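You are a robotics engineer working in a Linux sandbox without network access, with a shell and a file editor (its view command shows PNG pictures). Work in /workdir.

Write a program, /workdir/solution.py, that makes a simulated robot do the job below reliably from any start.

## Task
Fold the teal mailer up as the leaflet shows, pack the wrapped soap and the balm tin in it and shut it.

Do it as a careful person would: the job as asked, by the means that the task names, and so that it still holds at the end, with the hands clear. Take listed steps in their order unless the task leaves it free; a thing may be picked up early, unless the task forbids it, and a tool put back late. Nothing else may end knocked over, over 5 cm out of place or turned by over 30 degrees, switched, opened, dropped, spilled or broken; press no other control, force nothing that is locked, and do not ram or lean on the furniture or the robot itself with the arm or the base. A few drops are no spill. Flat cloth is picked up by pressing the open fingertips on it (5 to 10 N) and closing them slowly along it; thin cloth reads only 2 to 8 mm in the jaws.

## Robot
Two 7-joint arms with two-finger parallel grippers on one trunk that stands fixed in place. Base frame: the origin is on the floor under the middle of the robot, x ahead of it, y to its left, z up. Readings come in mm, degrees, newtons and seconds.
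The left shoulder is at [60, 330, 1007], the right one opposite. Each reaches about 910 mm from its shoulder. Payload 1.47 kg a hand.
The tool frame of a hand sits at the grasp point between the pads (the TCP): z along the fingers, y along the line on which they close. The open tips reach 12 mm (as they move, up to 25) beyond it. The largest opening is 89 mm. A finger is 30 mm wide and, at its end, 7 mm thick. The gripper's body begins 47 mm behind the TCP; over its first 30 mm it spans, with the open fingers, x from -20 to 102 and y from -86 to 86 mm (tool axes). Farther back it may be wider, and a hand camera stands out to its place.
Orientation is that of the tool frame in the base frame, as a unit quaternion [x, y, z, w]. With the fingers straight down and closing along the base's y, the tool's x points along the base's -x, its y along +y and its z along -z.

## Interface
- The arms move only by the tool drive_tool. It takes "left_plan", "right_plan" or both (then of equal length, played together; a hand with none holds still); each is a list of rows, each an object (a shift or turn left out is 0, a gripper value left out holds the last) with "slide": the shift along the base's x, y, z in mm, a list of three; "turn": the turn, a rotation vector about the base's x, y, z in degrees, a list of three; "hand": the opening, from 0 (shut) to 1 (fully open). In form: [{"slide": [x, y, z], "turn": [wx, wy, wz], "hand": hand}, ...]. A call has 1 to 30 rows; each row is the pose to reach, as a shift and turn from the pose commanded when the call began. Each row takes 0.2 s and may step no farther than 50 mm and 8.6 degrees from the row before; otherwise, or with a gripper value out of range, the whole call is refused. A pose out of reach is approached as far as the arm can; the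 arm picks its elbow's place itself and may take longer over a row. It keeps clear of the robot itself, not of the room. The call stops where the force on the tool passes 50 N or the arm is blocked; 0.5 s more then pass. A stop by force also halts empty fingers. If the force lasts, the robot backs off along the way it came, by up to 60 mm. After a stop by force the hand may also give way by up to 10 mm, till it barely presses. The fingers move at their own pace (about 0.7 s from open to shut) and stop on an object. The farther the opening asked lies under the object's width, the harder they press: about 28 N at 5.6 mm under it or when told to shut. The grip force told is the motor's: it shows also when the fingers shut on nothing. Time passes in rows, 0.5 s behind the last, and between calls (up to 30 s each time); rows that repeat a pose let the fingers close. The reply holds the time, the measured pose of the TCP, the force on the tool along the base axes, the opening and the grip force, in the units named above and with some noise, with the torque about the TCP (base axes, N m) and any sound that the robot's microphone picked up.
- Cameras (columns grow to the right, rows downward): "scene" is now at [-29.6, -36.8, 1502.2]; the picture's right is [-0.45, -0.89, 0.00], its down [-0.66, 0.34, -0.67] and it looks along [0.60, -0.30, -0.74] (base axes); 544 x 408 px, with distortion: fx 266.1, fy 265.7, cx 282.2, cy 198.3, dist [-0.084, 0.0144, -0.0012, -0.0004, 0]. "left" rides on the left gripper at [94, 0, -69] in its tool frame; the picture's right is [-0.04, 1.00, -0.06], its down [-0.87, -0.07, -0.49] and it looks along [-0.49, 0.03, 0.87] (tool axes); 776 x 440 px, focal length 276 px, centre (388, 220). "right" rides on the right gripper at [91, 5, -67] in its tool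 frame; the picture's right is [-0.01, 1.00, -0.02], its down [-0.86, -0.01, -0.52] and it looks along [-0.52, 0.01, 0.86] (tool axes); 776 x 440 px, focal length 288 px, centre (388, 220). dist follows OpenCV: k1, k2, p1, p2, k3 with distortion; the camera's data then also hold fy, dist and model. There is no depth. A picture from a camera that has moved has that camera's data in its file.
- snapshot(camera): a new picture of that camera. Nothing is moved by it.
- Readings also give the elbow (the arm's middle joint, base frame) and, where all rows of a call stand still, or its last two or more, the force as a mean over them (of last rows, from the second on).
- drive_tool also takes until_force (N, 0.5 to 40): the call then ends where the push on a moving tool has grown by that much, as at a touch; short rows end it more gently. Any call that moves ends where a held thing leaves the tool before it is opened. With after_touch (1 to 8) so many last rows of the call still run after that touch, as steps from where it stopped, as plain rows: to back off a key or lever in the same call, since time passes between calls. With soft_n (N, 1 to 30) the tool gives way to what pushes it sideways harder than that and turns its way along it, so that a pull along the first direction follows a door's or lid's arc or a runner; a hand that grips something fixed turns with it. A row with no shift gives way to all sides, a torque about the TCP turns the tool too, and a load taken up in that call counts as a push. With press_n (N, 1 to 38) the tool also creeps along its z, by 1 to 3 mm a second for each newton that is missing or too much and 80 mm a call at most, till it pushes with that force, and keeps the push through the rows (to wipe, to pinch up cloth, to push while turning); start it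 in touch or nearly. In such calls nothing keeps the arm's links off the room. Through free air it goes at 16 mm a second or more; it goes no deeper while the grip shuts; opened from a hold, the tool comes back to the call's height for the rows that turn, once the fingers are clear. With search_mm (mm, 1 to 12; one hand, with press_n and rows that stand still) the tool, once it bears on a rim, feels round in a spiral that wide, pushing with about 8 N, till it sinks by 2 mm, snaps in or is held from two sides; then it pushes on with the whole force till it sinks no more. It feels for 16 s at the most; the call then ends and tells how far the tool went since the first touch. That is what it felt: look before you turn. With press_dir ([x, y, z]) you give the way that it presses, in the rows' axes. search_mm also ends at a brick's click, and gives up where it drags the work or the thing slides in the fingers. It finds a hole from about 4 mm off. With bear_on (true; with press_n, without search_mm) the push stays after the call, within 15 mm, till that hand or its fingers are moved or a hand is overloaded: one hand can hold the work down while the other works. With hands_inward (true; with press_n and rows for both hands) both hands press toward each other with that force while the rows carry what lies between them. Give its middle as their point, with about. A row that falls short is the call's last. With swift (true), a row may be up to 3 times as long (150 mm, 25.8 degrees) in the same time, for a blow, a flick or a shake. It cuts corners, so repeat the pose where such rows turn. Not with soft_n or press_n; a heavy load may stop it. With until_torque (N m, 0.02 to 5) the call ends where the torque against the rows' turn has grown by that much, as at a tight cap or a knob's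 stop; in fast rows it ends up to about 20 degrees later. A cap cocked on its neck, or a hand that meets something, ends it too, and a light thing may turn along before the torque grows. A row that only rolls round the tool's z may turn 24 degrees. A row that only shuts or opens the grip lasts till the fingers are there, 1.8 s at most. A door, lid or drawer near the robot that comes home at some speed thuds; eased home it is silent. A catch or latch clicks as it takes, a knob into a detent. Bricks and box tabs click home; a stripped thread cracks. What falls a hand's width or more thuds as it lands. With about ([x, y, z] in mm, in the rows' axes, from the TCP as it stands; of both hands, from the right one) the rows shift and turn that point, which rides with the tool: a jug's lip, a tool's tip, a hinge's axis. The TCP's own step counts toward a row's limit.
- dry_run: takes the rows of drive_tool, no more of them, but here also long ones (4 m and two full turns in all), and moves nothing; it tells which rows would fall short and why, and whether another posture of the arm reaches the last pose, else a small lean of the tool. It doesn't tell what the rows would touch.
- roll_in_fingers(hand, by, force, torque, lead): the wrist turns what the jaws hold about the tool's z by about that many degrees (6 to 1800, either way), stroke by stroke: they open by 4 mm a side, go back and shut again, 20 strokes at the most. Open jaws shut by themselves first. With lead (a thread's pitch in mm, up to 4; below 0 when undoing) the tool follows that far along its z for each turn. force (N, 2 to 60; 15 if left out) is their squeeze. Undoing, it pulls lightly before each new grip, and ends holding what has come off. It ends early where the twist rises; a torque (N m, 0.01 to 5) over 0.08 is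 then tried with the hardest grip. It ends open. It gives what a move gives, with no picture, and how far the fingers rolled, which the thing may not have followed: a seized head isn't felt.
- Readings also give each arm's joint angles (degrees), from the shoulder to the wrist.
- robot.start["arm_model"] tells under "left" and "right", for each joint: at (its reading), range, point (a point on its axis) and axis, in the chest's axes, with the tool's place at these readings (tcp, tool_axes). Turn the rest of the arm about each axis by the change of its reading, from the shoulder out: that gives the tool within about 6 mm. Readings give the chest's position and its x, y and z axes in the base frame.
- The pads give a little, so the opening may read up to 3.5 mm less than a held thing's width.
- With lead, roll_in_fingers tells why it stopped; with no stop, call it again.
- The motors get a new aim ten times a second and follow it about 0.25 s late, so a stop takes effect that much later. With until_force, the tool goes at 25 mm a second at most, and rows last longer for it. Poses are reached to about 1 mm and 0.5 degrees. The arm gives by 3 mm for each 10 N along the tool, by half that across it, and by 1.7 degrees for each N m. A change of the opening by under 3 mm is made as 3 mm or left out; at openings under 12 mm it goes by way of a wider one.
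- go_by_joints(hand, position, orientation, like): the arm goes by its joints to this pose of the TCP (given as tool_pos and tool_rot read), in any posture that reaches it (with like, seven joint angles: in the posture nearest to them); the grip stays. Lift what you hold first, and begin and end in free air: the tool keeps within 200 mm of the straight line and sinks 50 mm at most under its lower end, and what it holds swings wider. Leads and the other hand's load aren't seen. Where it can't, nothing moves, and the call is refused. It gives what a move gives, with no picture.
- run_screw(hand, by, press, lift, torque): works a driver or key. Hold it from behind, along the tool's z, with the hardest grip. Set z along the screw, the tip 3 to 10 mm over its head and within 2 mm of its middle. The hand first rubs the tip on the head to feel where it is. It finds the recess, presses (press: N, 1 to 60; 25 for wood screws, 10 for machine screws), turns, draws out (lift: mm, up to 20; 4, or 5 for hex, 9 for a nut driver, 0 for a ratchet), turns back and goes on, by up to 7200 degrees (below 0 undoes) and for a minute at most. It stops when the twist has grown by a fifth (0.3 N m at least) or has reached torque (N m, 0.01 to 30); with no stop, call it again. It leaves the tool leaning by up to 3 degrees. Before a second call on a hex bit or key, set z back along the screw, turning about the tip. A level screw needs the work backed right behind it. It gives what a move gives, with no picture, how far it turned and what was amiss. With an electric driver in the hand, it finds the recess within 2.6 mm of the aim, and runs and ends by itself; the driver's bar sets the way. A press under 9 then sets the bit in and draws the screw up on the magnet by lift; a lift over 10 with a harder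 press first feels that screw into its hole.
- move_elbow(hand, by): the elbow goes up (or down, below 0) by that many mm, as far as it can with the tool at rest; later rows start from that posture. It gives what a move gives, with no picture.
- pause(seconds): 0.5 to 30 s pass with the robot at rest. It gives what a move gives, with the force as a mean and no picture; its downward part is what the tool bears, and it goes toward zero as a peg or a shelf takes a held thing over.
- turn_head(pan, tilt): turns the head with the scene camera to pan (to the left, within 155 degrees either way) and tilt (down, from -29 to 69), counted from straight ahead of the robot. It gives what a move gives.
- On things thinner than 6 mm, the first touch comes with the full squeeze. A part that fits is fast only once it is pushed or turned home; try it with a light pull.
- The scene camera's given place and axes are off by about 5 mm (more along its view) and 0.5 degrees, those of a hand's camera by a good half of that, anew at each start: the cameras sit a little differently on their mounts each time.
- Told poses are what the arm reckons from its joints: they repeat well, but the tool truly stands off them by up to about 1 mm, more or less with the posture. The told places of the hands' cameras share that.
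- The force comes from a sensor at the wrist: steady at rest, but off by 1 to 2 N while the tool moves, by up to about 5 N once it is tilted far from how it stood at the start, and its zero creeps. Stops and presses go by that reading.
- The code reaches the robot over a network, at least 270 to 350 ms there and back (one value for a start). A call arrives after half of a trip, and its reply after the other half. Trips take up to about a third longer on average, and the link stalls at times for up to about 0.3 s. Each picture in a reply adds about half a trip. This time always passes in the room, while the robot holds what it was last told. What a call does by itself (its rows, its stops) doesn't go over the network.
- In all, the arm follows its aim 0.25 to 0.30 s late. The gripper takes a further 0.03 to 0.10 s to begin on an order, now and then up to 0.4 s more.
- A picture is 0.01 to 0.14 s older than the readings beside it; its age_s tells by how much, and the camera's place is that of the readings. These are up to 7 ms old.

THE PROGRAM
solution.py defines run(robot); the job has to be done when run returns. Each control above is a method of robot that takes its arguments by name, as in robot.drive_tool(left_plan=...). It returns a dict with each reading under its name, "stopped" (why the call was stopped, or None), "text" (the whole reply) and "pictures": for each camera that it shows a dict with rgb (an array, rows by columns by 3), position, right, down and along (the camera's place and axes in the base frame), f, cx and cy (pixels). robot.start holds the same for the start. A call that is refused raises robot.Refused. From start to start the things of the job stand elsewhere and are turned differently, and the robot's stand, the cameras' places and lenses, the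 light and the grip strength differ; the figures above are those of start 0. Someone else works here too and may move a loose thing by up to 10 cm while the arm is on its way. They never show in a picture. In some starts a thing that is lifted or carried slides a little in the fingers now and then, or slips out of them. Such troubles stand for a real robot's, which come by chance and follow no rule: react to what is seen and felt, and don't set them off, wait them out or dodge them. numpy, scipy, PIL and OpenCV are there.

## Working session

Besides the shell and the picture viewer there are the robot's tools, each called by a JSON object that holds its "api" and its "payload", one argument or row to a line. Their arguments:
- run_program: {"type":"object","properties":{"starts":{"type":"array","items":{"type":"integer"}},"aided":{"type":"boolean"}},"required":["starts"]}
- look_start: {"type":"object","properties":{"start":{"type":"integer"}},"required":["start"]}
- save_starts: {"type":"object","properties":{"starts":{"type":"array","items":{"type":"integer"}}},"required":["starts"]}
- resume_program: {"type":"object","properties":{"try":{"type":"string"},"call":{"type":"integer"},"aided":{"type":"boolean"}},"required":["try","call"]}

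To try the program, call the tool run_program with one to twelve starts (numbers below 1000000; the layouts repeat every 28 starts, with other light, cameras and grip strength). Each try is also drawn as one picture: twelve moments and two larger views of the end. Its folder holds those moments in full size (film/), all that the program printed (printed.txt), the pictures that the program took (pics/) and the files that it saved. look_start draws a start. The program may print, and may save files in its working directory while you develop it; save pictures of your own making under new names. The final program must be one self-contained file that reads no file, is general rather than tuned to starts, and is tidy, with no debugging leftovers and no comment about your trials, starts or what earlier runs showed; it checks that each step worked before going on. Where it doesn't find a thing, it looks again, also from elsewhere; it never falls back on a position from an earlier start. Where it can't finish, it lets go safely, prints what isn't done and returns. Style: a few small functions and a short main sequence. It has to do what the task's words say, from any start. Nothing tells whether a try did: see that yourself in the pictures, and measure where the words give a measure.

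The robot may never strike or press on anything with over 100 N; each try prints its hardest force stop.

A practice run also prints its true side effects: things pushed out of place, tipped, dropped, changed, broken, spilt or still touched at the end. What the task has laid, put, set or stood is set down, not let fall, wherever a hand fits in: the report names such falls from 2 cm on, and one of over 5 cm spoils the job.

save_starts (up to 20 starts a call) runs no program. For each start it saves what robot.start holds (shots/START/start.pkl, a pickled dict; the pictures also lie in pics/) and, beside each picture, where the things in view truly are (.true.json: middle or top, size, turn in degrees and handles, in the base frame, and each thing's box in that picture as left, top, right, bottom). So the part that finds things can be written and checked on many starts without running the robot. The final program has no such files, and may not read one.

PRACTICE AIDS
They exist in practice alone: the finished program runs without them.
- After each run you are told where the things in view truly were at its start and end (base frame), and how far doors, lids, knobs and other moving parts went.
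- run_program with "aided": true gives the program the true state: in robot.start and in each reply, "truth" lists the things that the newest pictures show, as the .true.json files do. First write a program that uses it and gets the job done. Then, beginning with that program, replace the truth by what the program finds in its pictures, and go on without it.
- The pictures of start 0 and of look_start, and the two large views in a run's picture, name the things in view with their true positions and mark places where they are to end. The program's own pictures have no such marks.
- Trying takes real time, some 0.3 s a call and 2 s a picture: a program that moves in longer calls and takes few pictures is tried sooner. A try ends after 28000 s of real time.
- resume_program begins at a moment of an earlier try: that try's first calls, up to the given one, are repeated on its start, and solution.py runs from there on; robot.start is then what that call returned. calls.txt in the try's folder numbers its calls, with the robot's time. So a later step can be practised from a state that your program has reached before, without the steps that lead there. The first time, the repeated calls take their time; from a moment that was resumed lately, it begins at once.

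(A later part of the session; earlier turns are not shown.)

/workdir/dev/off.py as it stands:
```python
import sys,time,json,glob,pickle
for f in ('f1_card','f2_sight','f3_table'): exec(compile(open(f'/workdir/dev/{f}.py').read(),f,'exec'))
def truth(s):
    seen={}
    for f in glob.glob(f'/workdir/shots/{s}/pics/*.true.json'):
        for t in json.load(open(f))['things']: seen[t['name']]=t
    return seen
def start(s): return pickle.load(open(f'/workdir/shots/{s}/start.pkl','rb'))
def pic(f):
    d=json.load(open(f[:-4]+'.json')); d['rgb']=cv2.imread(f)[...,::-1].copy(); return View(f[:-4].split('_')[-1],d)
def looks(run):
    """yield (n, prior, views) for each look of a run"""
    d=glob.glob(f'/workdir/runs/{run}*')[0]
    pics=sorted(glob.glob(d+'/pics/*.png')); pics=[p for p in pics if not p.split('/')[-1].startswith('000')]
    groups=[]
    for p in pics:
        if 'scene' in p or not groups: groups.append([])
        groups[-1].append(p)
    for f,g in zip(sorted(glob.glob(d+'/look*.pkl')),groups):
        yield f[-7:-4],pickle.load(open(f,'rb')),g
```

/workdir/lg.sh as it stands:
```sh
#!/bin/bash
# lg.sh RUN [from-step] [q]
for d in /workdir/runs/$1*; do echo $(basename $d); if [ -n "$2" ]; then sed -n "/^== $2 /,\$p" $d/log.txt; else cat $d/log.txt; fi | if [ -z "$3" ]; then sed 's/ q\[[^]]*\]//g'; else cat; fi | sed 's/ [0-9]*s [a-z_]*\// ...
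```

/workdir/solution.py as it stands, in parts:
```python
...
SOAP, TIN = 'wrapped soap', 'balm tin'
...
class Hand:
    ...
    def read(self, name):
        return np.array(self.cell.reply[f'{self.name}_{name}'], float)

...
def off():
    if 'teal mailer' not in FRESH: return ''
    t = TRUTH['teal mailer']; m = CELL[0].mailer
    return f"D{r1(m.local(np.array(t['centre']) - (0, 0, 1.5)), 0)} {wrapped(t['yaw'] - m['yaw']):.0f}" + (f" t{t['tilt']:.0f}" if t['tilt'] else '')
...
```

```bash
cd /workdir && ./lg.sh 075 10
```

```text
075_start19
== 10 lock the right inner wall call 233
#235 carry:917 l[91.4,2.5,-20.6] F[0.0,-0.3,3.0] o3  D[-2,1,-42] -0
#236 grip:631 l[91.8,2.4,19.9] F[0.4,0.2,-0.1] o22 lbe=79 lfe=79 low=46 D[-2,1,0] -0
  look242 [513.2,-209.4,736.0,-107.8] lbe:83/74 lwt:17/9 c0.17 |  D[0,0,0] -0
#247 touch:636 l[98.0,-0.8,57.5] F[0.8,-0.5,1.5] o50  D[0,0,0] -0
#248 hold_upright:888 l[89.2,1.3,46.7] F[0.8,-2.0,9.7] o12 bw=89 fw=86 lbe=85 lfe=81 low=41 l=-2 D[0,0,0] -0
#249 hold_upright:890 l[90.2,0.1,48.5] F[1.0,-0.6,5.5] o21 bw=87 fw=83 l=0 D[0,0,0] -0
#250 hold_upright:891 l[89.9,1.8,46.9] F[1.3,-0.8,7.7] o17 fw=85 l=-2 D[0,0,0] -0
  look250 [513.9,-209.8,736.0,-107.7]  c0.05 |  D[0,-1,0] -0
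#253 stand_outer_wall:1105 r[207.0,-12.0,54.8] F[-0.4,-0.3,-0.5] o0 H[1,-1,9] bw=89 row=46 D[0,-1,0] -0
#254 stand_outer_wall:1107 r[124.9,-16.0,106.0] F[-0.4,-0.2,-0.1] o45 H[1,-1,8] rfe=89 riw=3 row=87 rwt=10 D[0,-1,0] -0
#255 roll_inner_wall:1119 r[78.0,-12.9,67.3] F[0.4,-0.9,1.6] o45 H[1,-1,8] rbe=90 riw=12 row=90 rwt=73 D[0,-1,0] -0
#256 roll_inner_wall:1120 r[80.6,-10.0,29.9] F[-2.6,0.3,1.1] o31 H[0,-1,9] riw=46 rwt=99 D[0,-1,0] -0
#257 roll_inner_wall:1122 r[89.7,-8.8,12.6] F[1.7,-2.9,8.3] o9 H[0,-1,8] fw=87 low=35 riw=108 rwt=72 D[-1,0,0] -0
#258 roll_inner_wall:1126 r[89.6,-8.6,10.5] F[-0.6,-0.5,-0.2] o12 H[0,-2,9] riw=101 rwt=79 D[-1,0,0] -0
#259 roll_inner_wall:1127 r[90.1,-13.7,75.3] F[-0.3,-0.5,-0.7] o26 H[0,-1,8]  D[-1,0,0] -0
#260 roll_inner_wall:1128 r[86.8,-13.1,70.4] F[-0.6,-0.3,-0.5] o0 H[-1,-2,9]  D[-1,1,0] -0
#261 touch:636 r[86.9,-13.0,63.7] F[-0.1,-0.3,0.2] o0 H[0,-2,9] riw=99 rwt=81 D[-1,1,0] -0
  !#261 lock_side/touch:636 heard: click,click
#262 lock_side:1147 r[86.3,-13.2,63.4] F[-0.2,-4.9,8.4] o0 H[0,-1,8]  D[-1,1,0] -0
#263 lock_side:1148 r[85.6,-13.1,62.4] F[0.9,-7.8,15.9] o0 H[1,-2,9] riw=92 rwt=88 D[-1,1,0] -0
== 11 lock the left inner wall call 265
  look272 [517.9,-208.4,736.0,-109.0]  c0.07 |  D[-1,-1,0] 0
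#279 hold_wall:906 r[89.3,-6.9,25.0] F[-0.8,-0.6,-0.7] o30  D[-1,-1,0] 0
#280 grip:631 r[89.2,-7.0,24.7] F[-0.3,-1.6,1.9] o10  D[-2,-2,0] 0
  look280 [518.0,-207.7,736.0,-109.0]  c0.07 |  D[-1,-1,-1] -0
#284 stand_outer_wall:1105 l[218.4,-10.5,34.0] F[0.2,-0.5,-0.1] o0 H[-1,-1,1]  D[-1,-1,-1] -0
#285 stand_outer_wall:1107 l[125.5,-15.4,105.3] F[0.5,0.2,-0.1] o45 H[0,-1,0] lfe=89 liw=3 low=87 lwt=12 D[-1,-1,-1] -0
#286 roll_inner_wall:1119 l[78.6,-12.8,66.6] F[0.7,-0.4,1.6] o45 H[0,0,-1] lbe=90 liw=12 low=90 lwt=74 D[-1,0,-1] -0
#287 roll_inner_wall:1120 l[80.6,-10.5,29.7] F[-1.3,0.1,2.3] o31 H[-1,-1,0] liw=46 lwt=99 D[-1,0,-1] -0
#288 roll_inner_wall:1122 l[90.1,-8.2,12.1] F[0.6,-2.2,5.3] o10 H[0,2,0] liw=108 lwt=72 D[-1,0,-1] -1
#289 roll_inner_wall:1126 l[90.0,-9.1,9.9] F[0.1,-0.3,0.1] o12 H[0,-1,0] liw=101 lwt=78 D[-1,-1,-1] -0
#290 roll_inner_wall:1127 l[89.9,-13.8,75.1] F[0.2,-0.2,0.1] o26 H[-1,-1,0]  D[-1,-1,-1] -0
#291 roll_inner_wall:1128 l[87.8,-13.0,69.1] F[0.1,-0.4,0.0] o0 H[-1,-1,0]  D[-1,-1,-1] -0
#292 touch:636 l[87.2,-12.8,63.8] F[0.3,-0.4,1.2] o0 H[-1,0,-1] liw=99 lwt=80 D[0,-1,-1] -0
  !#292 lock_side/touch:636 heard: click,click
#293 lock_side:1147 l[86.5,-11.9,63.1] F[0.5,-1.4,7.3] o0 H[1,-1,-1]  D[0,-1,-1] -0
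#294 lock_side:1148 l[85.3,-11.5,61.9] F[1.2,-5.2,16.4] o0 H[1,1,-1] liw=89 lwt=92 D[0,-1,-1] -1
END ALL #296 bw=90 fw=89 lbe=90 lfe=90 liw=88 low=90 lwt=92 rbe=90 rfe=90 riw=92 row=90 rwt=88 D[-1,-1,-1] -0
```

```bash
cd /workdir && ls runs/064_start16 dev; for r in 061 062 064; do echo == $r; cat runs/${r}_start16/printed.txt | sed 's/ q\[[^]]*\]//g' | cut -c1-170 | tail -32; done
```

```text
dev:
base0.py
base1.py
base2.py
coll.py
e1.py
e_roll.py
f1_card.py
f2_sight.py
f3_table.py
f4_arms.py
f5_fold.py
f7_run.py
f9_debug.py
kin.py
model.py
off.py
steps.py
vis.py

runs/064_start16:
calls.txt
film
film.png
pics
printed.txt
solution.py
== 061
659.6 wing l[61.2,15.1,102.7] F[1.1,-0.0,0.9] o0 fw=90 lbe=90 liw=87 llw=135 low=90 lwt=92 l=3 rbe=90 rfe=90 riw=94 row=90 rwt=86 M[482,-189,734] -113 t0
666.4 held l[61.6,15.0,102.6] F[0.9,-0.2,0.8] o0 fw=90 lbe=90 liw=87 llw=134 low=90 lwt=92 l=3 rbe=90 rfe=90 riw=94 row=90 rwt=86 M[482,-189,734] -113 t0
668.8 rel l[130.6,-16.0,129.4] F[-0.4,0.7,0.2] o0 fw=90 lfe=90 liw=87 llw=78 low=90 lwt=92 rbe=90 rfe=90 riw=94 row=90 rwt=86 M[482,-188,734] -113 t0
672.1 look lbe=90 lfe=90 liw=87 llw=78 low=90 lwt=92 rbe=90 rfe=90 riw=94 row=90 rwt=86 M[482,-188,734] -113 t0
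678.4 gripped l[89.5,-33.7,41.0] F[-0.3,-0.3,0.5] o9 fw=90 lbe=90 lfe=90 liw=88 llw=78 low=90 lwt=93 rfe=90 riw=94 row=90 rwt=86 M[482,-189,734] -113 t0
678.4 look fw=90 lbe=90 lfe=90 liw=88 llw=78 low=90 lwt=93 rfe=90 riw=94 row=90 rwt=86 M[482,-189,734] -113 t0
681.9 behind r[120.6,93.3,103.2] F[0.3,0.3,0.1] o0 bw=90 fw=90 lbe=90 lfe=90 liw=88 llw=78 low=90 lwt=93 l=3 rbe=90 rwt=86 M[482,-189,734] -113 t0
684.2 wing r[124.0,59.9,103.0] F[1.0,1.6,-0.6] o0 fw=90 lbe=90 lfe=90 liw=88 llw=78 low=90 lwt=93 rbe=90 riw=94 rlw=9 row=90 rwt=86 M[481,-189,734] -113 t0
686.0 wing r[124.0,38.8,103.2] F[0.6,3.1,-0.9] o0 fw=90 lbe=90 lfe=90 liw=88 llw=78 low=90 lwt=93 rbe=90 riw=94 rlw=24 row=90 rwt=86 M[478,-189,735] -115 t0
687.9 wing r[110.5,21.8,103.0] F[2.1,2.5,-0.8] o0 fw=90 lbe=90 lfe=90 liw=88 llw=78 low=90 lwt=93 rbe=90 riw=94 rlw=62 row=90 rwt=86 M[480,-188,735] -114 t0
689.4 wing r[98.5,15.1,103.3] F[4.9,1.8,0.8] o0 fw=90 lbe=90 lfe=90 liw=88 llw=78 low=90 lwt=93 rbe=90 riw=94 rlw=77 row=90 rwt=86 M[484,-186,736] -113 t1
691.2 wing r[75.5,9.2,102.9] F[2.4,0.4,-0.4] o0 fw=90 lbe=90 lfe=90 liw=88 llw=78 low=90 lwt=93 l=7 riw=94 rlw=114 row=90 rwt=86 M[483,-188,735] -113 t0
692.4 wing r[66.5,11.9,103.2] F[2.2,-0.1,-0.6] o0 fw=90 lbe=90 lfe=90 liw=88 llw=78 low=90 lwt=93 l=5 riw=94 rlw=128 row=90 rwt=86 M[483,-188,734] -113 t0
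693.7 wing r[61.5,15.0,103.0] F[2.0,0.2,-0.4] o0 fw=90 lbe=90 lfe=90 liw=88 llw=78 low=90 lwt=93 l=4 riw=94 rlw=134 row=90 rwt=86 M[483,-188,734] -113 t0
700.5 held r[61.3,15.2,103.3] F[1.6,-0.3,-0.1] o0 fw=90 lbe=90 lfe=90 liw=88 llw=78 low=90 lwt=93 l=3 riw=94 rlw=133 row=90 rwt=86 M[483,-189,734] -113 t0
703.0 rel r[130.7,-15.6,129.8] F[0.9,-0.1,-0.1] o0 fw=90 lbe=90 lfe=90 liw=88 llw=78 low=90 lwt=93 rfe=90 riw=94 rlw=78 row=90 rwt=86 M[483,-189,734] -113 t0
706.4 look lbe=90 lfe=90 liw=88 llw=78 low=90 lwt=92 rbe=90 rfe=90 riw=94 rlw=78 row=90 rwt=86 M[483,-189,734] -113 t0
713.5 on edge r[14.7,49.2,222.3] F[0.7,-0.4,0.6] o0 bw=90 fw=90 lbe=90 lfe=90 liw=88 llw=78 low=90 lwt=92 l=3 rlw=78 M[483,-189,734] -113 t0
715.1 a10 r[15.0,28.6,220.1] F[1.1,0.0,4.1] o0 bw=90 fw=90 lbe=90 lfe=90 liw=88 llw=78 low=90 lwt=92 l=10 rlw=78 M[483,-189,734] -113 t0
716.8 a18 r[15.3,7.3,214.9] F[1.8,-0.3,5.2] o0 bw=91 fw=90 lbe=90 lfe=90 liw=88 llw=78 low=90 lwt=92 l=16 rlw=78 rwt=86 tf=4 M[483,-189,734] -113 t0
718.4 a26 r[15.2,-13.2,207.1] F[1.9,-0.8,5.6] o0 bw=91 fw=90 lbe=90 lfe=90 liw=88 llw=78 low=90 lwt=92 l=22 rlw=78 rwt=86 tf=5 M[483,-189,734] -113 t0
720.0 t20 r[15.1,-27.7,197.7] F[2.9,-1.6,7.5] o0 bw=91 fw=90 lbe=90 lfe=90 liw=88 llw=78 low=90 lwt=92 l=25 rlw=79 rwt=86 tf=17 M[483,-189,734] -113 t0
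721.7 t40 r[14.7,-38.4,182.2] F[0.9,-2.2,5.6] o0 fw=90 lbe=90 lfe=90 liw=88 llw=78 low=90 lwt=92 l=25 rfe=90 rlw=80 rwt=86 tf=38 M[484,-189,734] -113 t0
723.3 t60 r[14.3,-42.6,163.3] F[-0.3,-1.2,3.4] o0 fw=90 lbe=90 lfe=90 liw=88 llw=78 low=90 lwt=92 l=25 rfe=90 rlw=80 rwt=86 tf=60 M[485,-189,734] -113 t0
724.9 t80 r[14.2,-38.7,154.9] F[-0.5,-2.2,4.3] o0 fw=90 lbe=90 lfe=90 liw=88 llw=78 low=90 lwt=92 l=24 rfe=90 rlw=78 rwt=86 tf=74 M[486,-189,734] -113 t0
726.4 t95 r[14.0,-32.5,148.5] F[-0.4,-1.9,3.5] o0 fw=90 lbe=90 lfe=90 liw=88 llw=78 low=90 lwt=92 l=22 rfe=90 rlw=78 rwt=86 tf=90 M[486,-189,734] -113 t0
728.0 t110 r[14.1,-25.8,142.2] F[-0.1,-2.2,3.6] o0 fw=90 lbe=90 lfe=90 liw=88 llw=78 low=90 lwt=92 l=20 riw=94 rlw=78 rwt=86 tf=105 M[486,-189,734] -113 t0
729.4 t120 r[14.8,-17.8,139.5] F[0.7,-1.6,3.4] o0 fw=90 lbe=90 lfe=90 liw=88 llw=78 low=90 lwt=92 l=19 riw=94 rlw=78 rwt=86 tf=113 M[489,-191,734] -112 t0
730.8 t130 r[14.9,-10.6,137.5] F[0.7,-1.4,3.2] o0 fw=90 lbe=90 lfe=90 liw=88 llw=78 low=90 lwt=92 l=17 riw=94 rlw=78 rwt=86 tf=122 M[489,-192,734] -112 t0
736.6 held r[14.9,-10.4,137.5] F[1.0,-1.2,3.7] o0 fw=90 lbe=90 lfe=90 liw=88 llw=78 low=90 lwt=92 l=17 riw=94 rlw=78 rwt=86 tf=122 M[489,-192,734] -112 t0
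739.6 rel r[150.9,-20.9,190.3] F[0.7,0.1,-0.3] o0 fw=90 lbe=90 lfe=90 liw=88 llw=78 low=90 lwt=92 l=12 rlw=78 row=90 rwt=86 tf=72 M[489,-192,734] -112 t0
739.6 look fw=90 lbe=90 lfe=90 liw=88 llw=78 low=90 lwt=92 l=12 rlw=78 row=90 rwt=86 tf=72 M[489,-192,734] -112 t0
== 062
741.2 look fw=90 lbe=90 lfe=90 liw=86 llw=56 low=90 lwt=93 l=11 rlw=79 row=90 rwt=87 tf=75 M[484,-189,734] -113 t0
joints 1 [-1.0, -16.0, 2.0, 144.0, 1.0, 52.0, 113.0] 0.0 [-5.0, -16.0, 5.0, 144.0, 2.0, 52.0, 112.0] None
joints -1 [40.0, 31.0, -2.0, 84.0, 1.0, 65.0, 105.0] 0.0 [40.0, 31.0, -2.0, 84.0, 2.0, 65.0, 104.0] None
760.8 beside r[106.9,32.7,142.8] F[1.0,0.1,-0.1] o0 l[107.2,33.2,142.6] F[-0.3,0.1,0.8] o0 lbe=90 liw=86 llw=57 low=90 lwt=93 l=11 rbe=90 riw=92 rlw=79 row=90 rwt=87 tf=7
762.6 in r[99.2,32.6,143.0] F[5.3,-0.1,1.5] o0 l[98.3,32.9,142.2] F[3.0,0.0,0.9] o0 lbe=90 liw=86 llw=83 low=90 lwt=93 l=10 rbe=90 riw=92 rlw=98 row=90 rwt=87 tf=75 M[483
764.3 squeeze r[96.4,32.9,143.1] F[9.9,-0.3,1.5] o0 l[98.1,33.5,142.2] F[7.4,0.0,1.7] o0 lbe=90 liw=86 llw=99 low=90 lwt=93 l=10 rbe=90 riw=92 rlw=101 row=90 rwt=87 tf=75
766.1 a35 r[95.5,6.5,131.1] F[12.8,0.3,3.8] o0 l[98.4,8.1,131.2] F[9.5,-0.9,3.3] o0 lbe=90 liw=86 llw=99 low=90 lwt=93 l=26 rbe=90 riw=92 rlw=102 row=90 rwt=87 tf=75 M[48
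768.0 a55 r[94.7,-15.4,109.4] F[9.8,-1.2,2.6] o0 l[98.4,-12.8,110.4] F[9.6,-0.2,3.1] o0 lfe=90 liw=86 llw=97 low=90 lwt=93 l=42 rfe=90 riw=92 rlw=102 row=90 rwt=87 tf=75 
769.8 a74 r[94.3,-27.7,83.2] F[10.3,0.7,1.0] o0 l[98.5,-24.6,83.9] F[8.9,1.1,1.3] o0 lbe=90 lfe=90 liw=86 llw=96 low=90 lwt=93 rfe=90 riw=92 rlw=102 row=90 rwt=87 tf=74 M
775.6 held r[94.4,-27.9,83.0] F[10.0,0.7,0.6] o0 l[98.5,-24.8,83.7] F[9.8,-0.2,1.9] o0 lbe=90 lfe=90 liw=86 llw=96 low=90 lwt=93 rbe=90 rfe=90 riw=92 row=90 rwt=87 tf=74 
778.7 rel r[117.8,-26.9,84.1] F[0.4,-0.0,0.0] o0 l[118.1,-26.5,83.7] F[-0.4,0.4,0.4] o0 lbe=90 lfe=90 liw=86 llw=86 low=90 lwt=93 rbe=90 rfe=90 riw=92 row=90 rwt=87 tf=74
778.7 look lbe=90 lfe=90 liw=86 llw=86 low=90 lwt=93 rbe=90 rfe=90 riw=92 rlw=86 row=90 rwt=87 M[491,-193,734] -112 t0
783.7 touch l[93.4,22.6,60.4] F[-0.1,0.3,1.1] o0 lbe=90 lfe=90 liw=86 llw=86 low=90 lwt=93 rbe=90 rfe=90 riw=92 rlw=86 row=90 rwt=87 M[491,-200,734] -114 t0
785.7 hold l[90.8,26.0,59.9] F[2.8,-9.7,25.1] o0 lbe=90 lfe=90 liw=86 llw=88 low=90 lwt=93 l=35 rfe=90 riw=92 rlw=86 row=90 rwt=87 M[492,-202,734] -114 t0
785.7 look lbe=90 lfe=90 liw=86 llw=88 low=90 lwt=93 l=35 rfe=90 riw=92 rlw=86 row=90 rwt=87 M[492,-202,734] -114 t0
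790.4 a40 r[-13.1,-53.5,131.9] F[0.9,0.2,0.1] o0 bw=91 fw=90 lbe=90 lfe=90 liw=86 llw=88 low=90 lwt=93 l=38 rlw=87 rwt=87 tf=76 M[492,-202,734] -114 t0
792.9 a52 r[-13.8,-65.3,108.7] F[1.2,-0.5,0.7] o0 bw=91 fw=90 lbe=90 lfe=90 liw=86 llw=89 low=90 lwt=93 l=44 rlw=88 rwt=87 tf=84 M[492,-202,734] -114 t0
794.5 a64 r[-13.6,-72.9,82.7] F[0.7,-0.0,-0.1] o0 bw=91 fw=90 lbe=90 lfe=90 liw=86 llw=88 low=90 lwt=93 l=36 rfe=90 rlw=86 tf=75 M[492,-202,734] -115 t0
795.7 63 82 r[-13.4,-68.2,80.1] F[0.9,0.1,-0.3] o0 bw=91 fw=90 lbe=90 lfe=90 liw=86 llw=88 low=90 lwt=93 l=36 rfe=90 rlw=86 tf=75 M[492,-202,734] -115 t0
797.1 60 95 r[-13.7,-60.1,82.1] F[0.1,-0.8,0.0] o0 bw=91 fw=90 lbe=90 lfe=90 liw=86 llw=88 low=90 lwt=93 l=33 rlw=86 rwt=87 tf=80 M[492,-202,734] -115 t0
799.0 57 114 r[-13.4,-47.7,84.1] F[1.1,-1.0,0.3] o0 bw=90 fw=90 lbe=90 lfe=90 liw=86 llw=87 low=90 lwt=93 l=28 rlw=82 rwt=87 tf=91 M[492,-202,734] -115 t0
800.6 62 112 r[-13.7,-51.2,75.5] F[1.1,-1.0,0.2] o0 bw=90 fw=90 lbe=90 lfe=90 liw=86 llw=87 low=90 lwt=93 l=29 rlw=82 rwt=87 tf=93 M[493,-202,734] -115 t0
802.2 68 106 r[-13.6,-55.6,65.9] F[1.0,-0.2,1.3] o0 fw=90 lbe=90 lfe=90 liw=86 llw=87 low=90 lwt=93 l=31 rfe=90 rlw=82 rwt=87 tf=98 M[493,-202,734] -115 t0
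804.0 off r[16.3,-74.9,125.2] F[0.5,0.0,0.1] o0 bw=90 fw=90 lbe=90 lfe=90 liw=86 llw=87 low=90 lwt=93 l=31 rlw=82 rwt=87 tf=75 M[493,-202,734] -115 t0
808.8 look fw=90 lfe=90 llw=82 low=90 lwt=93 l=30 rfe=90 riw=92 rlw=82 row=90 rwt=87 tf=75 M[491,-203,734] -114 t0
813.3 lid 65 r[-4.1,-23.7,102.8] F[1.1,-0.4,0.3] o0 fw=90 lfe=90 liw=86 llw=57 lwt=93 l=26 rfe=90 riw=92 rlw=79 row=90 rwt=87 tf=83 M[521,-212,734] -115 t0
814.9 lid 75 r[-4.0,-28.6,88.7] F[1.2,-0.1,2.1] o0 fw=90 lfe=90 liw=86 llw=56 lwt=93 l=27 rfe=90 riw=92 rlw=79 row=90 rwt=87 tf=94 M[521,-212,734] -115 t0
816.4 lid 82 r[-3.6,-32.2,76.6] F[1.3,-0.6,2.8] o0 fw=90 lfe=90 liw=86 llw=56 lwt=93 l=27 rfe=90 riw=92 rlw=79 row=90 rwt=87 tf=109 M[521,-212,734] -115 t0
817.6 lid 87 r[-3.6,-33.0,68.3] F[0.6,-1.1,2.9] o0 fw=90 lfe=90 liw=86 llw=56 lwt=93 l=27 rfe=90 riw=92 rlw=79 row=90 rwt=87 tf=118 M[521,-212,734] -115 t0
820.4 home r[-3.4,-33.0,49.9] F[1.1,-1.4,2.3] o0 fw=90 lfe=90 liw=86 low=90 lwt=93 l=27 rfe=90 riw=92 rlw=79 row=90 rwt=87 tf=128 M[523,-213,734] -115 t0
825.7 up fw=90 lfe=90 liw=86 llw=56 low=90 lwt=93 l=26 rfe=90 riw=92 row=90 rwt=87 tf=76 M[536,-219,734] -115 t0
846.9 look fw=90 lfe=90 liw=86 llw=56 low=90 lwt=93 l=26 rfe=90 riw=92 row=90 rwt=87 tf=76 M[536,-219,734] -115 t0
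== 064
779.0 look fw=90 lfe=90 liw=86 llw=86 low=90 lwt=93 l=36 riw=92 rlw=86 row=90 rwt=87 tf=74 M[491,-193,734] -112 t0
787.5 (34, -54, 125) r[-0.2,-10.4,124.7] F[0.6,0.1,0.1] o88 bw=91 fw=90 liw=86 llw=87 low=90 lwt=93 l=37 riw=92 rlw=87 row=90 rwt=87 tf=80 M[491,-193,734] -112 t0
789.7 (34, -54, 97) r[0.1,-10.7,97.1] F[0.7,-0.8,0.8] o88 bw=91 fw=90 lfe=90 liw=86 llw=88 lwt=93 l=46 riw=92 rlw=88 row=90 rwt=87 tf=95 M[491,-193,734] -112 t0
791.1 (26, -48, 88) r[-0.1,-11.9,88.0] F[0.9,-0.8,1.6] o74 bw=91 fw=90 lfe=90 liw=86 llw=88 low=90 lwt=93 l=48 riw=92 rlw=88 rwt=87 tf=105 M[491,-193,734] -112 t0
792.4 (20, -44, 84) r[-0.5,-10.4,86.9] F[0.7,0.6,3.6] o65 bw=91 fw=90 lfe=90 liw=86 llw=88 low=90 lwt=93 l=49 riw=92 rlw=88 rwt=87 tf=115 M[490,-192,734] -112 t0
793.6 (18, -44, 80) r[-0.7,-10.8,85.0] F[2.1,-0.8,7.4] o63 bw=91 fw=90 lfe=90 liw=86 llw=88 low=90 lwt=93 l=52 riw=92 rlw=88 rwt=87 tf=117 M[490,-192,734] -112 t0
794.9 (17, -45, 76) r[-0.5,-10.8,81.3] F[3.2,0.5,8.0] o64 bw=91 fw=90 lfe=90 liw=86 llw=88 low=90 lwt=93 l=57 riw=92 rlw=88 rwt=87 tf=120 M[490,-192,734] -112 t0
796.1 (16, -46, 72) r[-0.7,-11.0,78.8] F[3.7,1.4,9.4] o64 bw=91 fw=90 lfe=90 liw=86 llw=88 low=90 lwt=93 l=60 riw=92 rlw=88 rwt=87 tf=121 M[490,-192,734] -112 t0
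797.9 (14, -48, 68) r[-0.6,-11.6,77.0] F[3.6,0.6,13.6] o65 bw=91 fw=90 lfe=90 liw=86 llw=88 low=90 lwt=93 l=61 riw=92 rlw=88 rwt=87 tf=120 M[490,-192,734] -112 t0
799.1 (12, -50, 65) r[-0.8,-11.9,76.5] F[5.3,3.1,15.4] o66 bw=91 fw=90 lfe=90 liw=86 llw=88 low=90 lwt=93 l=62 riw=92 rlw=88 rwt=87 tf=120 M[490,-192,734] -112 t0
801.8 off r[-0.5,-30.4,149.8] F[1.0,0.2,-0.1] o0 bw=91 fw=90 lfe=90 liw=86 llw=88 low=90 lwt=93 l=73 riw=92 rlw=88 rwt=87 tf=102 M[489,-192,734] -112 t0
801.8 look bw=91 fw=90 lfe=90 liw=86 llw=88 low=90 lwt=93 l=73 riw=92 rlw=88 rwt=87 tf=102 M[489,-192,734] -112 t0
810.2 lid r[-0.4,-33.1,58.9] F[0.9,0.4,2.3] o0 bw=91 fw=89 lfe=90 liw=86 llw=89 low=90 lwt=93 l=91 riw=92 rlw=89 rwt=87 tf=89 M[489,-192,734] -112 t0
814.1 home r[-0.4,-32.8,57.6] F[5.2,-2.2,13.2] o0 bw=91 fw=89 lfe=90 liw=86 llw=89 low=90 lwt=93 l=92 riw=92 rlw=89 rwt=87 tf=88 M[489,-192,734] -112 t0
819.3 up bw=91 fw=89 lfe=90 liw=86 llw=89 lwt=93 l=92 riw=92 rlw=89 row=90 rwt=87 tf=88 M[489,-192,734] -112 t0
840.6 look bw=91 fw=89 lfe=90 liw=86 llw=89 lwt=93 l=92 riw=92 rlw=89 row=90 rwt=87 tf=88 M[489,-192,734] -112 t0
```

```bash
cd /workdir && grep -n -A12 "^def wing(\|^def drag(" runs/062_start16/solution.py | tail -42; tail -12 runs/062_start16/solution.py; tail -14 runs/061_start16/solution.py; head -40 runs/061_start16/printed.txt | sed 's/ q\[[^]]*\]//g; s/ [a-z]*=[0-9-]*//g' | cut -c1-120
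python3 - <<'E'
exec(open('dev/off.py').read())
for s in range(28):
    T=truth(s); print(s,*[(np.round(T[n]['centre'][:2]).astype(int).tolist(),round(T[n]['yaw']),[int(v) for v in T[n]['size']]) if n in T else None for n in (SOAP,TIN)])
E
```

```text
216:def wing(b,k):
217-    Q=lambda x,y,z=103:b.W(k,(x,y,z),250,(15,-8),0)
218-    b.go(k,Q(170,0,120),Q(170,95),Q(120,92)); b.sync(k); b.verbose=True; b.say('behind',[k]); b.verbose=False
219-    for p in ((124,60),(124,38),(110,22),(97,15),(75,10),(66,13),(61,16)): b.go(k,Q(*p),step=5,tag='wing')
220-    b.pause(6,'held',[k])
221-    b.go(k,Q(75,0),Q(110,-15),Q(130,-15,130),step=15,tag='rel')
222-def hold_ears(b,k):
223-    Q=lambda x,z,o:b.W(k,(x,0,z),270,(0,0),o)
224-    b.go(k,Q(98,120,22),Q(98,70,22),Q(98,70,22)); b.go(k,Q(98,18,22),step=8,tag='at ears')
225-    b.go(k,*[Q(98,17,0)]*4,tag='pinch'); b.go(k,Q(90,17,0),step=3)
226-    b.go(k,Q(90,0,0),step=1.5,until_force=12,tag='down')
227-    b.go(k,*[b.v[k]]*8,press_n=25,press_dir=[0,0,-1],bear_on=True,soft_n=2)
228-    b.go(k,*[b.v[k]]*3,press_n=25,press_dir=[0,0,-1],bear_on=True,tag='hold')
--
251:def drag(b):
252-    def P(k,a,x,s=85,L=4,w=4):
253-        return b.W(k,(x+15*cs(L),56.5-s*sn(a)-w-2,60+s*cs(a)-15*sn(L)),-8,(L,0),0)
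254-    both=lambda *L,**kw:b.move({k:[P(k,*p) for p in L] for k in HAND},**kw)
255-    both((12,115),(12,92),tag='beside'); both((12,82.5),step=2,tag='in')
256-    def rel(a0,aa,**kw):
257-        mid=(b.cmd[-1][0]-b.cmd[1][0])/2
258-        b.move({k:[b.v[k]+P(k,a,83)-P(k,a0,83) for a in aa] for k in HAND},press_n=10,hands_inward=True,about=mid.tolist(),**kw)
259-    rel(3,[3]*4,tag='squeeze')
260-    a0=15
261-    for a in (35,55,74): rel(a0,np.linspace(a0,a,6)[1:],tag=f'a{a}'); a0=a
262-    b.pause(5); b.snap('scene'); b.say('held',[1,-1])
263-    b.move({k:[b.v[k]+P(k,0,110)-P(k,0,83) for a in (0,)] for k in HAND},step=3,tag='rel')
        if np.linalg.norm(b.force(k))>20: raise SystemExit
    b.go(k,b.W(k,(-10,-75,72),0,(6,-15),0),b.W(k,(20,-75,125),0,(6,0),0),tag='off')
def shut(b,k):
    for a in (65,75,82,87): y,z=on_tuck(a,0,-12); b.go(k,b.W(k,(0,y+7,z),0,(0,0),0),step=5,tag=f'lid {a}',until_force=15)
    b.go(k,*[b.v[k]]*10,press_n=10,press_dir=[0,0,-1],tag='home'); b.pause(3)
    b.up(k,120); b.snap('scene'); b.say('up')
def run(robot):
    b=Bot(robot); b.look()
    for k in HAND: spin(b,k,0,150)
    drag(b); b.look(); hold_top(b,-1); b.look()
    tuck_in(b,1); b.go(-1,*[b.v[-1]]*5,press_n=1,press_dir=[0,0,-1]); b.up(-1,80); b.go(-1,b.W(-1,(220,0,120),0)); b.look()
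    shut(b,1); b.pause(20); b.look(); b.snap('left'); b.snap('right')
    for a,t in ((24,80),(22,95),(20,110),(18,120),(16,130)): b.go(k,Q(*on_tuck(a,t,36)-(15,0)),step=3,tag=f't{t}')
    b.pause(5,'held',[k])
    b.go(k,*[Q(*on_tuck(18,t,38)-(15,0)) for t in range(120,59,-15)],b.W(k,(15,-50,190),270),b.W(k,(150,-20,190),270),tag='rel')
def run(robot):
    b=Bot(robot); b.look(); b.v[1][6]=0
    let_wall(b,1); b.look(); b.snap('right'); b.verbose=True; b.say('',[1,-1])
    b.go(1,b.W(1,(170,-20,150),270)); b.go(-1,b.W(-1,(100,-15,90),270,(0,-4)),b.W(-1,(230,-20,130),270))
    b.T.setdefault('wrapped soap',dict(centre=[441,-495,742],size=[81,52,19],yaw=11))
    pack(b,'wrapped soap',11,-1); b.look()
    pack(b,'balm tin',90,1); b.look(); b.snap('right')
    b.verbose=False
    for k in (1,-1):
        hold_wall(b,k); b.look(); wing(b,-k); let_wall(b,k); b.look()
    tuck_bend(b,1); b.look()
574.4 look M[479,-188,735] -112 t0
578.7 look M[480,-188,734] -112 t0
578.7  r[150.4,-39.3,89.4] F[0.4,0.5,-0.7] o24 l[85.0,-0.1,69.5] F[0.1,0.4,0.4] o0 M[480,-188,734] -112 t0
joints 1 [-21.0, 0.0, -0.0, 126.0, -5.0, 62.0, -29.0] 0.0 [-11.0, 0.0, -10.0, 126.0, -5.0, 62.0, -29.0] None
591.9 grip r[299.0,79.2,5.7] F[0.4,0.4,-1.1] o51 M[481,-188,734] -113 t0
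joints 1 [3.0, -29.0, -3.0, 157.0, -7.0, 44.0, -153.0] 0.0 [3.0, -28.0, -3.0, 157.0, -7.0, 44.0, -152.0] None
600.5 over r[-23.3,-0.3,70.9] F[0.3,0.2,-1.1] o51 M[481,-188,734] -113 t0
602.9 in r[-35.3,3.3,16.8] F[0.6,0.1,-1.2] o51 M[481,-188,734] -113 t0
605.4 down r[-35.0,3.8,11.5] F[0.4,-0.4,0.2] o51 M[481,-188,734] -113 t0
606.8 open r[-35.0,3.8,10.5] F[0.7,0.2,-0.2] o57 M[481,-188,734] -113 t0
611.9 out r[170.3,-20.0,150.1] F[0.6,0.1,-0.2] o57 M[481,-188,734] -113 t0
611.9 look M[481,-188,734] -113 t0
joints 1 [-10.0, 5.0, 0.0, 122.0, -11.0, 52.0, -94.0] 0.0 [-9.0, 5.0, -2.0, 122.0, -11.0, 52.0, -94.0] None
620.1 grip r[221.6,144.9,5.5] F[0.8,0.4,-1.1] o56 M[481,-188,734] -113 t0
joints 1 [3.0, -29.0, -3.0, 157.0, -7.0, 44.0, -151.0] 0.0 [3.0, -29.0, -2.0, 157.0, -7.0, 44.0, -151.0] None
627.2 over r[28.3,-0.0,70.4] F[0.3,0.7,-1.1] o56 M[481,-188,734] -113 t0
629.4 in r[40.9,4.4,20.4] F[0.4,0.2,-0.8] o56 M[481,-188,734] -113 t0
632.1 down r[40.9,4.6,12.9] F[1.5,-0.1,1.8] o56 M[481,-188,734] -113 t0
633.5 open r[39.3,4.7,12.7] F[0.0,0.2,3.3] o62 M[481,-188,734] -113 t0
638.0 out r[170.9,-19.2,150.1] F[0.8,0.6,-0.6] o61 M[481,-188,734] -113 t0
638.0 look M[481,-188,734] -113 t0
644.5 gripped r[90.7,-31.9,41.5] F[0.3,0.0,-0.6] o9 M[482,-188,734] -113 t0
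644.5 look M[482,-188,734] -113 t0
648.0 behind l[120.0,92.1,103.3] F[-0.4,0.5,0.2] o0 M[482,-188,734] -113 t0
650.2 wing l[124.6,59.7,102.1] F[-0.3,1.5,0.7] o0 M[481,-187,734] -112 t0
652.1 wing l[124.8,38.7,102.5] F[0.2,3.7,-0.3] o0 M[479,-185,734] -111 t0
653.9 wing l[111.7,22.9,102.7] F[1.2,2.5,0.3] o0 M[480,-187,735] -112 t0
655.3 wing l[101.6,16.8,103.5] F[4.9,1.9,2.0] o0 M[481,-189,737] -113 t1
657.2 wing l[86.0,14.2,107.0] F[12.4,0.9,5.8] o0 M[483,-192,742] -115 t5
658.4 wing l[66.9,12.8,102.3] F[1.2,0.3,0.6] o0 M[482,-189,734] -113 t0
659.6 wing l[61.2,15.1,102.7] F[1.1,-0.0,0.9] o0 M[482,-189,734] -113 t0
666.4 held l[61.6,15.0,102.6] F[0.9,-0.2,0.8] o0 M[482,-189,734] -113 t0
668.8 rel l[130.6,-16.0,129.4] F[-0.4,0.7,0.2] o0 M[482,-188,734] -113 t0
672.1 look M[482,-188,734] -113 t0
678.4 gripped l[89.5,-33.7,41.0] F[-0.3,-0.3,0.5] o9 M[482,-189,734] -113 t0
678.4 look M[482,-189,734] -113 t0
681.9 behind r[120.6,93.3,103.2] F[0.3,0.3,0.1] o0 M[482,-189,734] -113 t0
684.2 wing r[124.0,59.9,103.0] F[1.0,1.6,-0.6] o0 M[481,-189,734] -113 t0
686.0 wing r[124.0,38.8,103.2] F[0.6,3.1,-0.9] o0 M[478,-189,735] -115 t0
687.9 wing r[110.5,21.8,103.0] F[2.1,2.5,-0.8] o0 M[480,-188,735] -114 t0
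0 ([693, -447], 5, [81, 52, 18]) ([452, -505], 14, [57, 57, 18])
1 ([683, -433], -142, [78, 50, 20]) ([419, -312], -85, [58, 58, 17])
2 ([588, -474], 12, [73, 47, 20]) ([713, -414], 142, [57, 57, 17])
3 ([655, -165], -114, [79, 50, 20]) ([850, -34], 33, [58, 58, 18])
4 ([498, -321], -169, [74, 47, 20]) ([343, -248], -134, [55, 55, 19])
5 ([465, -381], 8, [84, 54, 19]) ([525, -454], -59, [51, 51, 18])
6 ([411, -508], -30, [82, 53, 19]) ([586, -508], 9, [56, 56, 18])
7 ([539, -270], 1, [79, 51, 19]) ([492, -392], 86, [53, 53, 19])
8 ([553, -550], -98, [82, 52, 18]) ([446, -587], 76, [54, 54, 18])
9 ([599, -393], -100, [80, 51, 18]) ([501, -371], -4, [55, 55, 19])
10 ([547, -400], -138, [84, 54, 18]) ([526, -306], 23, [54, 54, 18])
11 ([678, -199], 153, [78, 50, 18]) ([646, -386], 66, [52, 52, 19])
12 ([503, -470], -63, [73, 47, 20]) ([650, -497], 26, [54, 54, 18])
13 ([454, -496], -10, [81, 52, 19]) ([591, -544], -35, [56, 56, 18])
14 ([630, -450], -6, [84, 54, 19]) ([364, -426], 76, [52, 52, 17])
15 ([281, -604], -46, [78, 50, 20]) ([309, -459], 39, [55, 55, 17])
16 ([441, -495], 11, [81, 52, 19]) ([528, -449], -9, [56, 56, 19])
17 ([402, -581], -55, [82, 52, 19]) ([501, -508], -176, [54, 54, 17])
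18 ([390, -528], 14, [80, 51, 19]) ([584, -447], -13, [58, 58, 18])
19 ([504, -565], 164, [82, 53, 18]) ([644, -545], 26, [58, 58, 17])
20 ([392, -458], 18, [73, 47, 20]) ([500, -425], -59, [57, 57, 19])
21 ([809, -56], 170, [82, 53, 19]) ([606, -74], -16, [55, 55, 17])
22 ([523, -420], 179, [83, 54, 19]) ([398, -471], -79, [58, 58, 18])
23 ([417, -313], -116, [83, 53, 20]) ([486, -447], 10, [53, 53, 18])
24 ([601, -432], -109, [84, 54, 18]) ([719, -472], -134, [56, 56, 19])
25 ([329, -422], -90, [79, 51, 18]) ([429, -355], 171, [59, 59, 17])
26 ([461, -442], -62, [80, 51, 18]) ([312, -469], 21, [58, 58, 19])
27 ([650, -151], -42, [84, 54, 19]) ([809, -22], 107, [53, 53, 19])
```

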